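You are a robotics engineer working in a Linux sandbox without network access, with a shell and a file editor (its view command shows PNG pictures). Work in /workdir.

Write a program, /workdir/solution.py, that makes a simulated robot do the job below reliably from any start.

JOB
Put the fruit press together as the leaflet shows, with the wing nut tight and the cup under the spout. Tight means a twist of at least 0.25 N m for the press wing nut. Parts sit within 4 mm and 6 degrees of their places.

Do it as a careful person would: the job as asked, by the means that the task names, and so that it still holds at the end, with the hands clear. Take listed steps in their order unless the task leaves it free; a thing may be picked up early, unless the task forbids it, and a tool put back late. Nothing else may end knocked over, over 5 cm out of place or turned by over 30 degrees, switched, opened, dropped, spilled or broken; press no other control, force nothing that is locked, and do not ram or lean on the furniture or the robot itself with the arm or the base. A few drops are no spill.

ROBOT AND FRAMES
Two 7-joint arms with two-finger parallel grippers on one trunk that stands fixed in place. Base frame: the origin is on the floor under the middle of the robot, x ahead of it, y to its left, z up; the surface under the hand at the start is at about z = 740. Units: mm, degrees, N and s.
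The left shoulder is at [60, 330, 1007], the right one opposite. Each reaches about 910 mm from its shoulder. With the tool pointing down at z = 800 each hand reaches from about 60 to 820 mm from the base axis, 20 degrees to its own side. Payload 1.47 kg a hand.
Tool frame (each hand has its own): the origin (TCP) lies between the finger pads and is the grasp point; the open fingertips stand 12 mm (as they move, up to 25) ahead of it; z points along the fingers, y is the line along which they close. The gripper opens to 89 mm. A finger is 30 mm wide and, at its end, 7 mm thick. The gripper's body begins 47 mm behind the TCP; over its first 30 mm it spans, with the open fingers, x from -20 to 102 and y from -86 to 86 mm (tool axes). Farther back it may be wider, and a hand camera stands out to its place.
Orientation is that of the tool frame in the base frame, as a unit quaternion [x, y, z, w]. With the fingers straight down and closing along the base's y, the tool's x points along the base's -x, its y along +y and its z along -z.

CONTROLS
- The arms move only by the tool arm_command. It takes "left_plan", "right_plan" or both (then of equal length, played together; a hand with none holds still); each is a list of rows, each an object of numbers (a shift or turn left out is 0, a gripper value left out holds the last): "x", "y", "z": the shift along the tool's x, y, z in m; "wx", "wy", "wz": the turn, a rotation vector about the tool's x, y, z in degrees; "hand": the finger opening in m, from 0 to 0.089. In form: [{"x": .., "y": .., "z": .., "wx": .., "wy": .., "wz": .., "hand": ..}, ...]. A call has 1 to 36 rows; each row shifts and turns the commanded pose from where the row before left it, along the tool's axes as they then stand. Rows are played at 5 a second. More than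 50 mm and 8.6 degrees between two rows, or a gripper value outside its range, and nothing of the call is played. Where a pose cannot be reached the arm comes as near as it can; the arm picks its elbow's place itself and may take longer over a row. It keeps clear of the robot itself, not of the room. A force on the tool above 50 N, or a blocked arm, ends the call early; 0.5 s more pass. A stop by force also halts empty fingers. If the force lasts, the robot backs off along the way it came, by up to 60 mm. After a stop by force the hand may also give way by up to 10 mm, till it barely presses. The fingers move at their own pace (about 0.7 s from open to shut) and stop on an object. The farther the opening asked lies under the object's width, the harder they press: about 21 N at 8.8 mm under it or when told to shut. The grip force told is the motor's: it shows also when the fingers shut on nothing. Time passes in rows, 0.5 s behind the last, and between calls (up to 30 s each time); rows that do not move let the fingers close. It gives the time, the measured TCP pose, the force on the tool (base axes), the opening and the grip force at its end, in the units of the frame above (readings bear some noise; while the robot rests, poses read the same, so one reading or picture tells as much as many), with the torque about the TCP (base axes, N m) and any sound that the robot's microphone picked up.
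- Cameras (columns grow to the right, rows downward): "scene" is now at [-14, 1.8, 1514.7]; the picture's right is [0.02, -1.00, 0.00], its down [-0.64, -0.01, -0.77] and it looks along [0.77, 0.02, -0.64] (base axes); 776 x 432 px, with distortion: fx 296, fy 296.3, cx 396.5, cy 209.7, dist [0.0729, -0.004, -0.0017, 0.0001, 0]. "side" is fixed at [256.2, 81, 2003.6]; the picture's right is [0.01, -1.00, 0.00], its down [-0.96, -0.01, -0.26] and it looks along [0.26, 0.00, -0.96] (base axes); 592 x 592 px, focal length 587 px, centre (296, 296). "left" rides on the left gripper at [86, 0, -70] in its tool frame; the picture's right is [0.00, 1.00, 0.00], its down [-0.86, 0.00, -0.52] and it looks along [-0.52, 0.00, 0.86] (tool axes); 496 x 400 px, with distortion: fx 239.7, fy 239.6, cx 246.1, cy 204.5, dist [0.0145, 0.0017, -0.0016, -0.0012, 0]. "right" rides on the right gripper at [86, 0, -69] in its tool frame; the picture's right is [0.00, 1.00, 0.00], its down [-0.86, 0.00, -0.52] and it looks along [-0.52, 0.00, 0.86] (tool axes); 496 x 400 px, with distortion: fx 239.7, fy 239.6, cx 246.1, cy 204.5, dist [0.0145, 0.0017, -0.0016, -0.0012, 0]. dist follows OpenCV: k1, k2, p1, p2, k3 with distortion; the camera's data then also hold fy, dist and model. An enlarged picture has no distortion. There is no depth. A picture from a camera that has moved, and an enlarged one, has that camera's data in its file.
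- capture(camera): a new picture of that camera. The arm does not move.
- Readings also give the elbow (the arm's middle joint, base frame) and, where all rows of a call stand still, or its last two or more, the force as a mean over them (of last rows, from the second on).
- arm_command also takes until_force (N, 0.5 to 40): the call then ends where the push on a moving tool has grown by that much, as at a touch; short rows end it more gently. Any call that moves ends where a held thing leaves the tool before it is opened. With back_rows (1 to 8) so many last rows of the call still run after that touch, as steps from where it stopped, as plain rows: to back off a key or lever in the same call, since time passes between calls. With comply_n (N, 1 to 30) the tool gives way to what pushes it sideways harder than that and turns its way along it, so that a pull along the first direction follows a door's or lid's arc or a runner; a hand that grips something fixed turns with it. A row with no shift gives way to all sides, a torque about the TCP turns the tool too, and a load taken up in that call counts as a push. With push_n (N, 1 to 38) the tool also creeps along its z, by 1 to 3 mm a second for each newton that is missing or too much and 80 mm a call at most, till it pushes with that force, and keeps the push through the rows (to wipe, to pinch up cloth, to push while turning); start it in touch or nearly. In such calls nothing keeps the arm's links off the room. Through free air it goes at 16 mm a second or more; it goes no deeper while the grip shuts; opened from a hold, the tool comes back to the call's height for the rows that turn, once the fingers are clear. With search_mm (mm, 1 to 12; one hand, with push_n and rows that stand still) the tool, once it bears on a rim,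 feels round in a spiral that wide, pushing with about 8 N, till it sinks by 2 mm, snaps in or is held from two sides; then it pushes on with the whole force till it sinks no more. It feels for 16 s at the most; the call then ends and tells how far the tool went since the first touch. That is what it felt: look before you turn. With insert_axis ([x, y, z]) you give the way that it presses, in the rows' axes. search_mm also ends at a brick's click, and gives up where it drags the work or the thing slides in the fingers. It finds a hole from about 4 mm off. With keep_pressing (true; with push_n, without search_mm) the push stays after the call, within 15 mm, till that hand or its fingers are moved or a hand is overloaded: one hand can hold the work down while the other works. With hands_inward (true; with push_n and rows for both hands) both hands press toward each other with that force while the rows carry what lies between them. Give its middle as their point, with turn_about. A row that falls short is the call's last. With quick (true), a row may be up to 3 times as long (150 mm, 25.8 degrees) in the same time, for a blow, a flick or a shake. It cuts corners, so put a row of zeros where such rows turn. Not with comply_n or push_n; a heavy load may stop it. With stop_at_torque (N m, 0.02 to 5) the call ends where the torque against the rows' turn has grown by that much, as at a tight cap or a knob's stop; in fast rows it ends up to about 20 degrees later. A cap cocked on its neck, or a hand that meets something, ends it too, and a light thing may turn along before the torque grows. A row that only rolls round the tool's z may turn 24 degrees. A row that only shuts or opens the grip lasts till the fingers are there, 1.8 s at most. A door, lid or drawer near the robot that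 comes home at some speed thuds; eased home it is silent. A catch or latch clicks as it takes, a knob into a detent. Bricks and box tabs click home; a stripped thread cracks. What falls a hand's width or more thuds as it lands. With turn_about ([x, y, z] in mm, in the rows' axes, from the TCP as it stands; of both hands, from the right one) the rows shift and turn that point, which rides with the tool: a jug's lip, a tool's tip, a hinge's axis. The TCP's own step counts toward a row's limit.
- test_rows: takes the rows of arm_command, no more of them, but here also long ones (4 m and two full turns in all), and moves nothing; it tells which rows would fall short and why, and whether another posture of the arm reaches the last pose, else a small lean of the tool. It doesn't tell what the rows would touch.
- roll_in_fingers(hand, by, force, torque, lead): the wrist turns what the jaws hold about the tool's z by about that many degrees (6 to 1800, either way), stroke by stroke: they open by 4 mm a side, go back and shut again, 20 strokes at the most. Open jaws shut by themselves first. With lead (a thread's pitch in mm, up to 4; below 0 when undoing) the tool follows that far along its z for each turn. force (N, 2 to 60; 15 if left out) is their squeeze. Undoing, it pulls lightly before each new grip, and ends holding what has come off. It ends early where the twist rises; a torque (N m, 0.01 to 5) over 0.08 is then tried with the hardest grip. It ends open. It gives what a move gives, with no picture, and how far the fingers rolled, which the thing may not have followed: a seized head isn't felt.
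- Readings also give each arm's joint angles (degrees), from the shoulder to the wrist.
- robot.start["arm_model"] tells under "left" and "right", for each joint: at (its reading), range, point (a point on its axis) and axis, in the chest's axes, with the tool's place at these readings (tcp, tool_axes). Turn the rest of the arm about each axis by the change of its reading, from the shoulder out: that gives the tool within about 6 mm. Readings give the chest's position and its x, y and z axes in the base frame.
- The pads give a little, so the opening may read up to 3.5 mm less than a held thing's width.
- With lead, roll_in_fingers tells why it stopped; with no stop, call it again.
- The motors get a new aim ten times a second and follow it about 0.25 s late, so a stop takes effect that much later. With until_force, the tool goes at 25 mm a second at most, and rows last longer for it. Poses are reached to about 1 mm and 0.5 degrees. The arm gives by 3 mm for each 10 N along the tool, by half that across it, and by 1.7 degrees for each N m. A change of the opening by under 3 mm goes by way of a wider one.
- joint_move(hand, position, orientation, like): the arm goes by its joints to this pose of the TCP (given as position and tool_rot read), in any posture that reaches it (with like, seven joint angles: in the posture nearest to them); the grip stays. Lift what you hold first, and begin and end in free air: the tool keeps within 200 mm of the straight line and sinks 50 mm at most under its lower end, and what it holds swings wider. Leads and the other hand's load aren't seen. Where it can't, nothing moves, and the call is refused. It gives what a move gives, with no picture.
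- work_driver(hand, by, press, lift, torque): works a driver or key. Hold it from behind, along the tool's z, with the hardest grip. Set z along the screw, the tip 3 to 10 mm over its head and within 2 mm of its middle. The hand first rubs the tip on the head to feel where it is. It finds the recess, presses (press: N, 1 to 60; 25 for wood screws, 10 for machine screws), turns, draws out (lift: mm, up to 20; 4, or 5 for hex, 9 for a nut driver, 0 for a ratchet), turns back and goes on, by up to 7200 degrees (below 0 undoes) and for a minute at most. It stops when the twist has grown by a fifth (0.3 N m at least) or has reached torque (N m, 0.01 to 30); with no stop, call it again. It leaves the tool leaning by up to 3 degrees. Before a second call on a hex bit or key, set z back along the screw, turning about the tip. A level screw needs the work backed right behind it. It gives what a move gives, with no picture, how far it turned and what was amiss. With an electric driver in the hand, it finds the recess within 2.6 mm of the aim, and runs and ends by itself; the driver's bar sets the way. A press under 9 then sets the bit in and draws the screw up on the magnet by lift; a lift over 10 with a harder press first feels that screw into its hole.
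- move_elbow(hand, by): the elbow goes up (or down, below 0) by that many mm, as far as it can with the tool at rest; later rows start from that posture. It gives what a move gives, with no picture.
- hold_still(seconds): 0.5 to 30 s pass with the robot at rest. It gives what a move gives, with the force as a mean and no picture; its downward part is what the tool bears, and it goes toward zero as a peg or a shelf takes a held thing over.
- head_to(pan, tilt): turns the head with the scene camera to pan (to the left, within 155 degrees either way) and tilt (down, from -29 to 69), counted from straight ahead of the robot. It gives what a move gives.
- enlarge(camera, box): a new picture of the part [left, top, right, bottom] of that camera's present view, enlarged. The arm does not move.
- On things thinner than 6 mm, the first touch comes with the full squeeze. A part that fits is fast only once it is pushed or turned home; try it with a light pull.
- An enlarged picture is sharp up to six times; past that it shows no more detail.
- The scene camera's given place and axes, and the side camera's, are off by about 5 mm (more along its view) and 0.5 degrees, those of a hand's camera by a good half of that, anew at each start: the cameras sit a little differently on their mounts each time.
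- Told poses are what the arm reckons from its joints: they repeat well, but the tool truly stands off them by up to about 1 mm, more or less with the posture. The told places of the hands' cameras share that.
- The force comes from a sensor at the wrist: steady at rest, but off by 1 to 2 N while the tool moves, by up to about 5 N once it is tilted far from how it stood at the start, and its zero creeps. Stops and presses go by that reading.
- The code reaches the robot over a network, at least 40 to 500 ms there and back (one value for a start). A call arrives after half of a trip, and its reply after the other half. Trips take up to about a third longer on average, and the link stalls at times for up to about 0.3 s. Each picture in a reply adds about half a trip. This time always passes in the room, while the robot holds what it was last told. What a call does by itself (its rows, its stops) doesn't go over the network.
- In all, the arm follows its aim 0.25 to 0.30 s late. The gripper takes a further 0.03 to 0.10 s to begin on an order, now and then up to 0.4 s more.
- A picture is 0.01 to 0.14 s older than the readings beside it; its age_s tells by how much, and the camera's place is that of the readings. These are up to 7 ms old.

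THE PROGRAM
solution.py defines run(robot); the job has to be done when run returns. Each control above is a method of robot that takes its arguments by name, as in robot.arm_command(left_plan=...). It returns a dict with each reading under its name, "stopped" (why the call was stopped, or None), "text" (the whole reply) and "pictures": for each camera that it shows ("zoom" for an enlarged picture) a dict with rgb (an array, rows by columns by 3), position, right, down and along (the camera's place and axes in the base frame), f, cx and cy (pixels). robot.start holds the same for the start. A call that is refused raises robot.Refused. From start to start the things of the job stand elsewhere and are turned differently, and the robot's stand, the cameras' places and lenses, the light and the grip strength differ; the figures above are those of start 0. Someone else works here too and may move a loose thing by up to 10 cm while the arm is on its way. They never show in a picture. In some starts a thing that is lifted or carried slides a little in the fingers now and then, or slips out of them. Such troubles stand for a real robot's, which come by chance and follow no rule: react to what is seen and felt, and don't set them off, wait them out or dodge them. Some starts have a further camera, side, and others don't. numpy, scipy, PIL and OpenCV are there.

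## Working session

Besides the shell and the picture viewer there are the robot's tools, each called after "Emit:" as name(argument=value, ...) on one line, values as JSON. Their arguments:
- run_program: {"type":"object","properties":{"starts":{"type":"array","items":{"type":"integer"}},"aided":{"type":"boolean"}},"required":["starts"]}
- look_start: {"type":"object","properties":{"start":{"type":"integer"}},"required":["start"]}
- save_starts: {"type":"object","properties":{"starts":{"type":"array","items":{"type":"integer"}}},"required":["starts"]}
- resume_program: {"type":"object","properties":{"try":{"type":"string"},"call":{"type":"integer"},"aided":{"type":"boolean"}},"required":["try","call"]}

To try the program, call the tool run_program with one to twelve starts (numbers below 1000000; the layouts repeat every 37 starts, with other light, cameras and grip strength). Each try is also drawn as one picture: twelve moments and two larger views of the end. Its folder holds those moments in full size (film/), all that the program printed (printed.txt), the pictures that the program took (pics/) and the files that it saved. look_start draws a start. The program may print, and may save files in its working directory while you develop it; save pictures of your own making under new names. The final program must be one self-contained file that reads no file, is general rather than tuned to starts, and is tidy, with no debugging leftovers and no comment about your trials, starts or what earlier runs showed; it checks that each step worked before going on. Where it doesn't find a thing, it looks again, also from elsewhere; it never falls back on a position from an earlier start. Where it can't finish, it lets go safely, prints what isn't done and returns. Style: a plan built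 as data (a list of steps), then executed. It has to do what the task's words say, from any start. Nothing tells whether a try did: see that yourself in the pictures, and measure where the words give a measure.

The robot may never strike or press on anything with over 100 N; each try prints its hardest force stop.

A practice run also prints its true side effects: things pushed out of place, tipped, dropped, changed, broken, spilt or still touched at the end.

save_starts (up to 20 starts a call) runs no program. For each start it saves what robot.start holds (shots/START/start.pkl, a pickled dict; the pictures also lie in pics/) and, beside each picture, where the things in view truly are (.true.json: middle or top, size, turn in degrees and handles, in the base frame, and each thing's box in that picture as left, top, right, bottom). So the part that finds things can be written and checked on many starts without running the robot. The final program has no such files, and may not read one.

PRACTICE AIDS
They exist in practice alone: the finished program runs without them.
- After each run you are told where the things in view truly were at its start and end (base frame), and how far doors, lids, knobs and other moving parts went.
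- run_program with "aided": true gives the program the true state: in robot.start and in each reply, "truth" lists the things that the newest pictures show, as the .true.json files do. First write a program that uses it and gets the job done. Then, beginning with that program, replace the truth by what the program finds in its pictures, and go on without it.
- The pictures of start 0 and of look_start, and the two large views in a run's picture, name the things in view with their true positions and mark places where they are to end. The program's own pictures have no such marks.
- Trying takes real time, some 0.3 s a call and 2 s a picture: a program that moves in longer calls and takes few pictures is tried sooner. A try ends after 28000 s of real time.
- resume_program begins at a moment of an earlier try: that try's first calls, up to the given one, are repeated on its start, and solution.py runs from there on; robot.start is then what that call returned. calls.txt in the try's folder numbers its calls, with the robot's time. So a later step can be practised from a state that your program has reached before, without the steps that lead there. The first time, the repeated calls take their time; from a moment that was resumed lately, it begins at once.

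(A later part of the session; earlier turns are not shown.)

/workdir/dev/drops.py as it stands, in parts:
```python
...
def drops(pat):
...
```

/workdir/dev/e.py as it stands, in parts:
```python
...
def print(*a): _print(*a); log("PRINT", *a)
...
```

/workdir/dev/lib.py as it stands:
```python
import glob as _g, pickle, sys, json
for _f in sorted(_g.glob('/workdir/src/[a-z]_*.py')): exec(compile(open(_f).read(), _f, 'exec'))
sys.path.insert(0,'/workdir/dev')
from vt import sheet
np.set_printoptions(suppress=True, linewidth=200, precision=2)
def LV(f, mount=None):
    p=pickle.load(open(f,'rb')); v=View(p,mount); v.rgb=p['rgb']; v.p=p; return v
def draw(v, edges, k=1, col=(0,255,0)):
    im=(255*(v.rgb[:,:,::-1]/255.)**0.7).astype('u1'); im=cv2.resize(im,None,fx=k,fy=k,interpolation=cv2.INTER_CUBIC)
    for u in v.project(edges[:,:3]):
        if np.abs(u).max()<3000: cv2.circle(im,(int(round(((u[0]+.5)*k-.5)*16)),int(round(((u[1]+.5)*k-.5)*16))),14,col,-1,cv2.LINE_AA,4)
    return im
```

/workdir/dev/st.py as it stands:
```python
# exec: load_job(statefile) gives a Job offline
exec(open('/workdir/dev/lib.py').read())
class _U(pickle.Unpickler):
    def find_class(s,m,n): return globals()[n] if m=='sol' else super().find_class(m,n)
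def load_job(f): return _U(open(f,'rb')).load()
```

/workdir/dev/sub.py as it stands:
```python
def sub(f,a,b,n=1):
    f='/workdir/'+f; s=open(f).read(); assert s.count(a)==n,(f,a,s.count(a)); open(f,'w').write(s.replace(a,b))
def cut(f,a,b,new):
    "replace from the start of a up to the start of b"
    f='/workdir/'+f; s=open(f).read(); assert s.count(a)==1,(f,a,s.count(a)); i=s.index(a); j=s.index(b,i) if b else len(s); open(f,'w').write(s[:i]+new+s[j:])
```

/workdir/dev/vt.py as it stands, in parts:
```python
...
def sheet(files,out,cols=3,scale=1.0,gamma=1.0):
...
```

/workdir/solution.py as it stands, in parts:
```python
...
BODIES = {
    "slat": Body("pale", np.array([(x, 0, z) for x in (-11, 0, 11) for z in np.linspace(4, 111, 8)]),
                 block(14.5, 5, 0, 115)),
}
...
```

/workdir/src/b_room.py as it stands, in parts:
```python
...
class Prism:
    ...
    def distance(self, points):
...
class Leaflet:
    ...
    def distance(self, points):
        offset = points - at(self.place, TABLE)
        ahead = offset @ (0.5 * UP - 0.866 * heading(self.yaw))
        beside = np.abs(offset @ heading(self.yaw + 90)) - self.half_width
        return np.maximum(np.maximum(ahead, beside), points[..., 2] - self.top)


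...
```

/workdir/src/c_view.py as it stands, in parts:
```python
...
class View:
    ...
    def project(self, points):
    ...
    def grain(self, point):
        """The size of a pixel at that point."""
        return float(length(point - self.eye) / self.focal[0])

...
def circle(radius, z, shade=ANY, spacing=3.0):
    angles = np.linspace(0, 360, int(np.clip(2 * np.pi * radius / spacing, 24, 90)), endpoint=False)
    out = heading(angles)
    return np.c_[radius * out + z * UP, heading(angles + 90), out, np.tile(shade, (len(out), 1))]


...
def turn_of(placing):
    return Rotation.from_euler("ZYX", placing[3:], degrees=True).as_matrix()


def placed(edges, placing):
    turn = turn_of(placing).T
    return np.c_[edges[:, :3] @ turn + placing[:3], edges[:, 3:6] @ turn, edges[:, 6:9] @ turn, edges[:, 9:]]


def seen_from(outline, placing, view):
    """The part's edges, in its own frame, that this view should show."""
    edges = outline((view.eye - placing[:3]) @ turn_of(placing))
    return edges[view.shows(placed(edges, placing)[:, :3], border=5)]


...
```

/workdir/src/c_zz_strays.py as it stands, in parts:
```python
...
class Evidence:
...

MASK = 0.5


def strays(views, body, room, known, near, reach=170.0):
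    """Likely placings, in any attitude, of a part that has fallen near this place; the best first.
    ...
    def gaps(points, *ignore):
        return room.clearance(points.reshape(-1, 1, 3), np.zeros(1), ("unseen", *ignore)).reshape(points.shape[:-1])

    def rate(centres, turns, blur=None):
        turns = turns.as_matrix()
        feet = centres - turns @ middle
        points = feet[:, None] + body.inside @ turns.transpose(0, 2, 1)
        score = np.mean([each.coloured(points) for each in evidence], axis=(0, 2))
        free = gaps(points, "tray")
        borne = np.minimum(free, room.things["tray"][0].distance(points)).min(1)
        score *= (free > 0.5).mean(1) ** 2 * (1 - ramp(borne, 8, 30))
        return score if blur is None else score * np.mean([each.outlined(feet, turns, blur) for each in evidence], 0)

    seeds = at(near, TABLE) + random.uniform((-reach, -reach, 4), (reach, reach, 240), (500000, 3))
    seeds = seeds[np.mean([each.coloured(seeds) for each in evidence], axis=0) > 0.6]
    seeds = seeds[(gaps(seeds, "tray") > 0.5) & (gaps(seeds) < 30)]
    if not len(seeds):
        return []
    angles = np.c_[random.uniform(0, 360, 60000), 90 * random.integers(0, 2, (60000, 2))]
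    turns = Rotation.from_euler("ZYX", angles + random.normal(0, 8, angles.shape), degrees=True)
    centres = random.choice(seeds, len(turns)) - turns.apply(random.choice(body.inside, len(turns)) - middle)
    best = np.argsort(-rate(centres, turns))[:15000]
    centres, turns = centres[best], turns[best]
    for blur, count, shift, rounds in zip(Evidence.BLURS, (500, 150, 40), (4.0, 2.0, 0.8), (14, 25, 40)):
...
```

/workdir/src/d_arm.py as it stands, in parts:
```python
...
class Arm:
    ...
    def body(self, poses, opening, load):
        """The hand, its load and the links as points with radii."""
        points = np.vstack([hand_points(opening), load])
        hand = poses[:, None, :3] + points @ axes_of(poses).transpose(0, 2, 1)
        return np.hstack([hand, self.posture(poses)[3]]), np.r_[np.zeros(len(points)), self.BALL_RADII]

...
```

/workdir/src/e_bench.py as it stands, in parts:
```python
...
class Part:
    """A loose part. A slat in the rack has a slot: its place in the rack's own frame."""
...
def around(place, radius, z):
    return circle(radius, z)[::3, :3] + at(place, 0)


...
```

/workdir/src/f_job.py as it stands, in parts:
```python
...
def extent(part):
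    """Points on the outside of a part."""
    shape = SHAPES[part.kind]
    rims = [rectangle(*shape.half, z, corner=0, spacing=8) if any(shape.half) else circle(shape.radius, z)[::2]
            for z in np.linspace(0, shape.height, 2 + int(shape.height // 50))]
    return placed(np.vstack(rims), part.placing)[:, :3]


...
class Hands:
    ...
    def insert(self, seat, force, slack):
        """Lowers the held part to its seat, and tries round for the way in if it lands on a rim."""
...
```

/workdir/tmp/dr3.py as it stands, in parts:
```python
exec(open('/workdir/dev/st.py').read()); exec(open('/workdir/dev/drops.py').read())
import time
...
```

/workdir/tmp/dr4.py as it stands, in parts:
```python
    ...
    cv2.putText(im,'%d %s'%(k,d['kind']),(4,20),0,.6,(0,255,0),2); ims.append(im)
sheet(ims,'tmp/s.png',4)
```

```bash
cd /workdir && cat > tmp/dr5.py <<'E'
# dr5.py pattern cases...  : overlay of the top candidates
exec(open('/workdir/dev/st.py').read()); exec(open('/workdir/dev/drops.py').read())
from multiprocessing import Pool
D=list(drops(sys.argv[1]))
def known_of(b):
    K=[extent(p) for p in b.parts if p.kind in('slat','spacer')]
    K+=[extent(Part('slat',s.place)) for s in b.room.things['basket'] if any(s.half)]
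    K+=[np.vstack([around(s.place,26,z) for z in (856,s.top)]) for s in b.room.things['stack']]
    return K
def one(k):
    d=D[k]; body=BODIES[d['kind']]; S=strays(d['views'],body,d['job'].room,known_of(d['job'].bench),d['pose']); ims=[]
    if not S: print(k,'none'); return []
    c=np.array(d['truth'][-1]['centre']) if d['truth'] and d['kind']=='slat' else S[0][1][:3]
    print(k,d['kind'],[('%.2f z%d t%d'%(s,p[2],math.degrees(math.acos(turn_of(p)[2,2])))) for s,p in S],[(t['centre'][2],t['tilt']) for t in d['truth']] if d['kind']=='slat' else '',flush=True)
    for v in (d['views']*2)[:NV]:
        K=3; im=cv2.resize((255*(v.rgb[:,:,::-1]/255.)**0.7).astype('u1'),None,fx=K,fy=K,interpolation=cv2.INTER_CUBIC)
        for (s,p),col in zip(S[:2],((0,255,0),(255,100,0))):
            for u in v.project(placed(seen_from(body.outline,p,v),p)[:,:3]): cv2.circle(im,tuple(((u+.5)*K).astype(int).tolist()),2,col,-1)
        u=(v.project(c)+.5)*K; h=100/v.grain(c)*K; s=W/(2*h)
        im=cv2.warpAffine(im,np.array([[s,0,W/2-s*u[0]],[0,s,W/2-s*u[1]]]),(W,W),flags=cv2.INTER_AREA)
        cv2.putText(im,str(k),(4,20),0,.7,(0,255,0),2); ims.append(im)
    return ims
W=230; NV=3 if len(sys.argv)>2 else 2
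with Pool(2) as P: R=P.map(one,[int(a) for a in sys.argv[2:]] or range(len(D)))
sheet(sum(R,[]),'tmp/s.png',6)
E
python3 tmp/dr5.py 'runs/024*' 5 7 9 12 14 18 19 23
```

```text
7 slat ['0.50 z766 t94', '0.49 z836 t1', '0.42 z817 t125', '0.40 z862 t0'] [(988.0, 0)]
5 slat ['0.51 z748 t73', '0.48 z815 t0', '0.41 z818 t127'] [(873.0, 0)]
9 slat ['0.38 z756 t13', '0.16 z766 t1', '0.15 z802 t0', '0.14 z764 t5'] [(803.0, 10)]
12 slat ['0.56 z782 t109', '0.40 z830 t1', '0.38 z760 t99', '0.34 z811 t115'] [(988.0, 0)]
14 slat ['0.72 z745 t89', '0.65 z845 t93', '0.38 z836 t0', '0.38 z844 t91'] [(889.0, 10), (873.0, 0)]
18 slat ['0.35 z756 t0', '0.17 z779 t1', '0.15 z732 t9', '0.14 z787 t1'] [(803.0, 0)]
19 slat ['0.84 z770 t91', '0.45 z777 t93', '0.41 z775 t93', '0.37 z758 t11'] [(767.0, 90), (805.0, 12)]
23 slat ['0.51 z739 t65', '0.45 z752 t94', '0.40 z742 t36', '0.36 z747 t60'] [(756.0, 97), (755.0, 97), (754.0, 99)]
```

View /workdir/tmp/s.png

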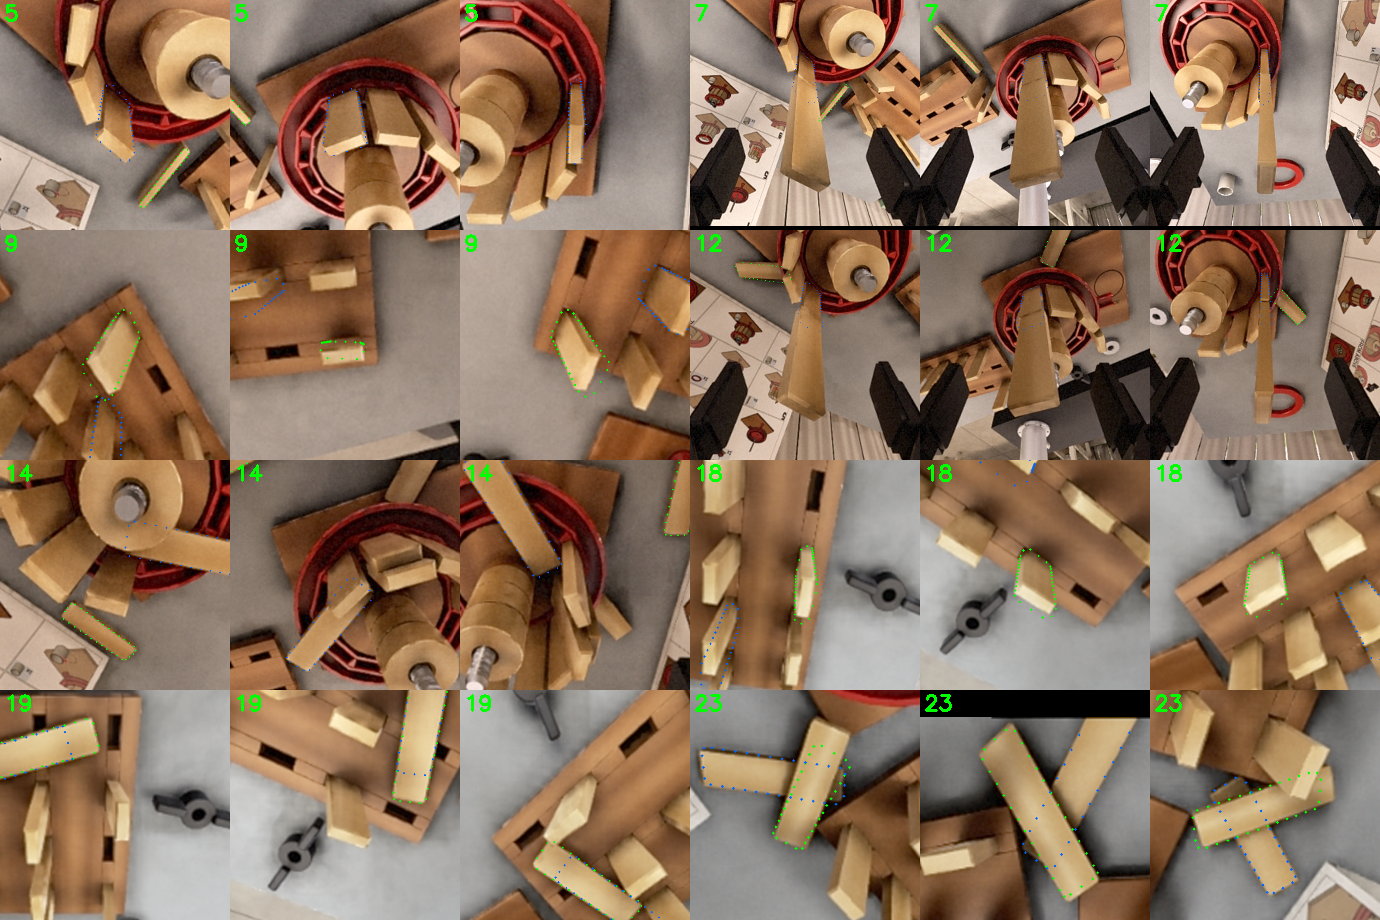

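```bash
cd /workdir && python3 - <<'E'
import sys; sys.path.insert(0,'dev')
from sub import *
sub('src/c_zz_strays.py','''        free = gaps(points, "tray")
        borne = np.minimum(free, room.things["tray"][0].distance(points)).min(1)
''','''        free = gaps(points, *HOLLOW)
        borne = np.min([free, *(room.things[name][0].distance(points) for name in HOLLOW)], axis=(0, 2))
''')
sub('src/c_zz_strays.py','(gaps(seeds, "tray") > 0.5)','(gaps(seeds, *HOLLOW) > 0.5)')
sub('src/c_zz_strays.py','MASK = 0.5\n','MASK = 0.5\nHOLLOW = ("tray", "rack")\n')
E
python3 tmp/dr5.py 'runs/025*' | sort -n
```

```text
0 plate ['0.53 z817 t0', '0.42 z830 t58', '0.39 z831 t60', '0.38 z811 t44'] 
1 spacer ['0.47 z858 t13', '0.22 z823 t2', '0.19 z854 t118', '0.16 z893 t75'] 
2 spacer ['0.77 z738 t1', '0.29 z857 t9', '0.19 z773 t72', '0.19 z832 t3'] 
3 spacer ['0.74 z777 t150', '0.34 z738 t2', '0.16 z858 t6', '0.13 z774 t98'] 
4 hoop ['0.51 z739 t0', '0.31 z764 t22', '0.20 z793 t46', '0.10 z799 t54'] 
5 washer ['0.66 z885 t8', '0.36 z813 t65', '0.36 z764 t117', '0.36 z772 t93'] 
6 nut ['0.42 z740 t4', '0.26 z823 t53', '0.25 z836 t124', '0.20 z799 t134'] 
7 cup ['0.81 z756 t0', '0.35 z759 t60', '0.30 z783 t95', '0.29 z775 t94'] 
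8 plate ['0.59 z816 t0', '0.44 z830 t52', '0.44 z830 t53', '0.40 z833 t45'] 
9 spacer ['0.11 z856 t105', '0.11 z828 t106', '0.10 z808 t71', '0.09 z826 t104'] 
10 spacer ['0.72 z753 t2', '0.14 z784 t86', '0.12 z823 t67', '0.07 z777 t95'] 
11 spacer ['0.78 z740 t0', '0.31 z757 t4', '0.13 z769 t74'] 
12 hoop ['0.70 z835 t1', '0.33 z809 t26', '0.30 z809 t32', '0.29 z828 t17'] 
13 nut ['0.16 z756 t78', '0.15 z754 t78', '0.15 z835 t80', '0.14 z781 t75'] 
14 cup ['0.79 z764 t88', '0.31 z769 t90', '0.25 z779 t89', '0.23 z761 t48'] 
15 plate ['0.64 z754 t1', '0.29 z789 t56', '0.25 z763 t62', '0.23 z800 t54'] 
16 spacer ['0.58 z748 t25', '0.22 z798 t117', '0.14 z823 t109'] 
17 hoop ['0.80 z749 t6', '0.41 z815 t11', '0.38 z784 t22', '0.36 z837 t1'] 
18 washer ['0.55 z736 t5', '0.37 z754 t68', '0.36 z759 t111', '0.36 z758 t111'] 
19 nut ['0.32 z756 t87', '0.29 z833 t116', '0.27 z830 t80', '0.25 z841 t114'] 
20 cup ['0.70 z740 t0', '0.41 z782 t117', '0.40 z783 t116', '0.38 z775 t102'] 
```

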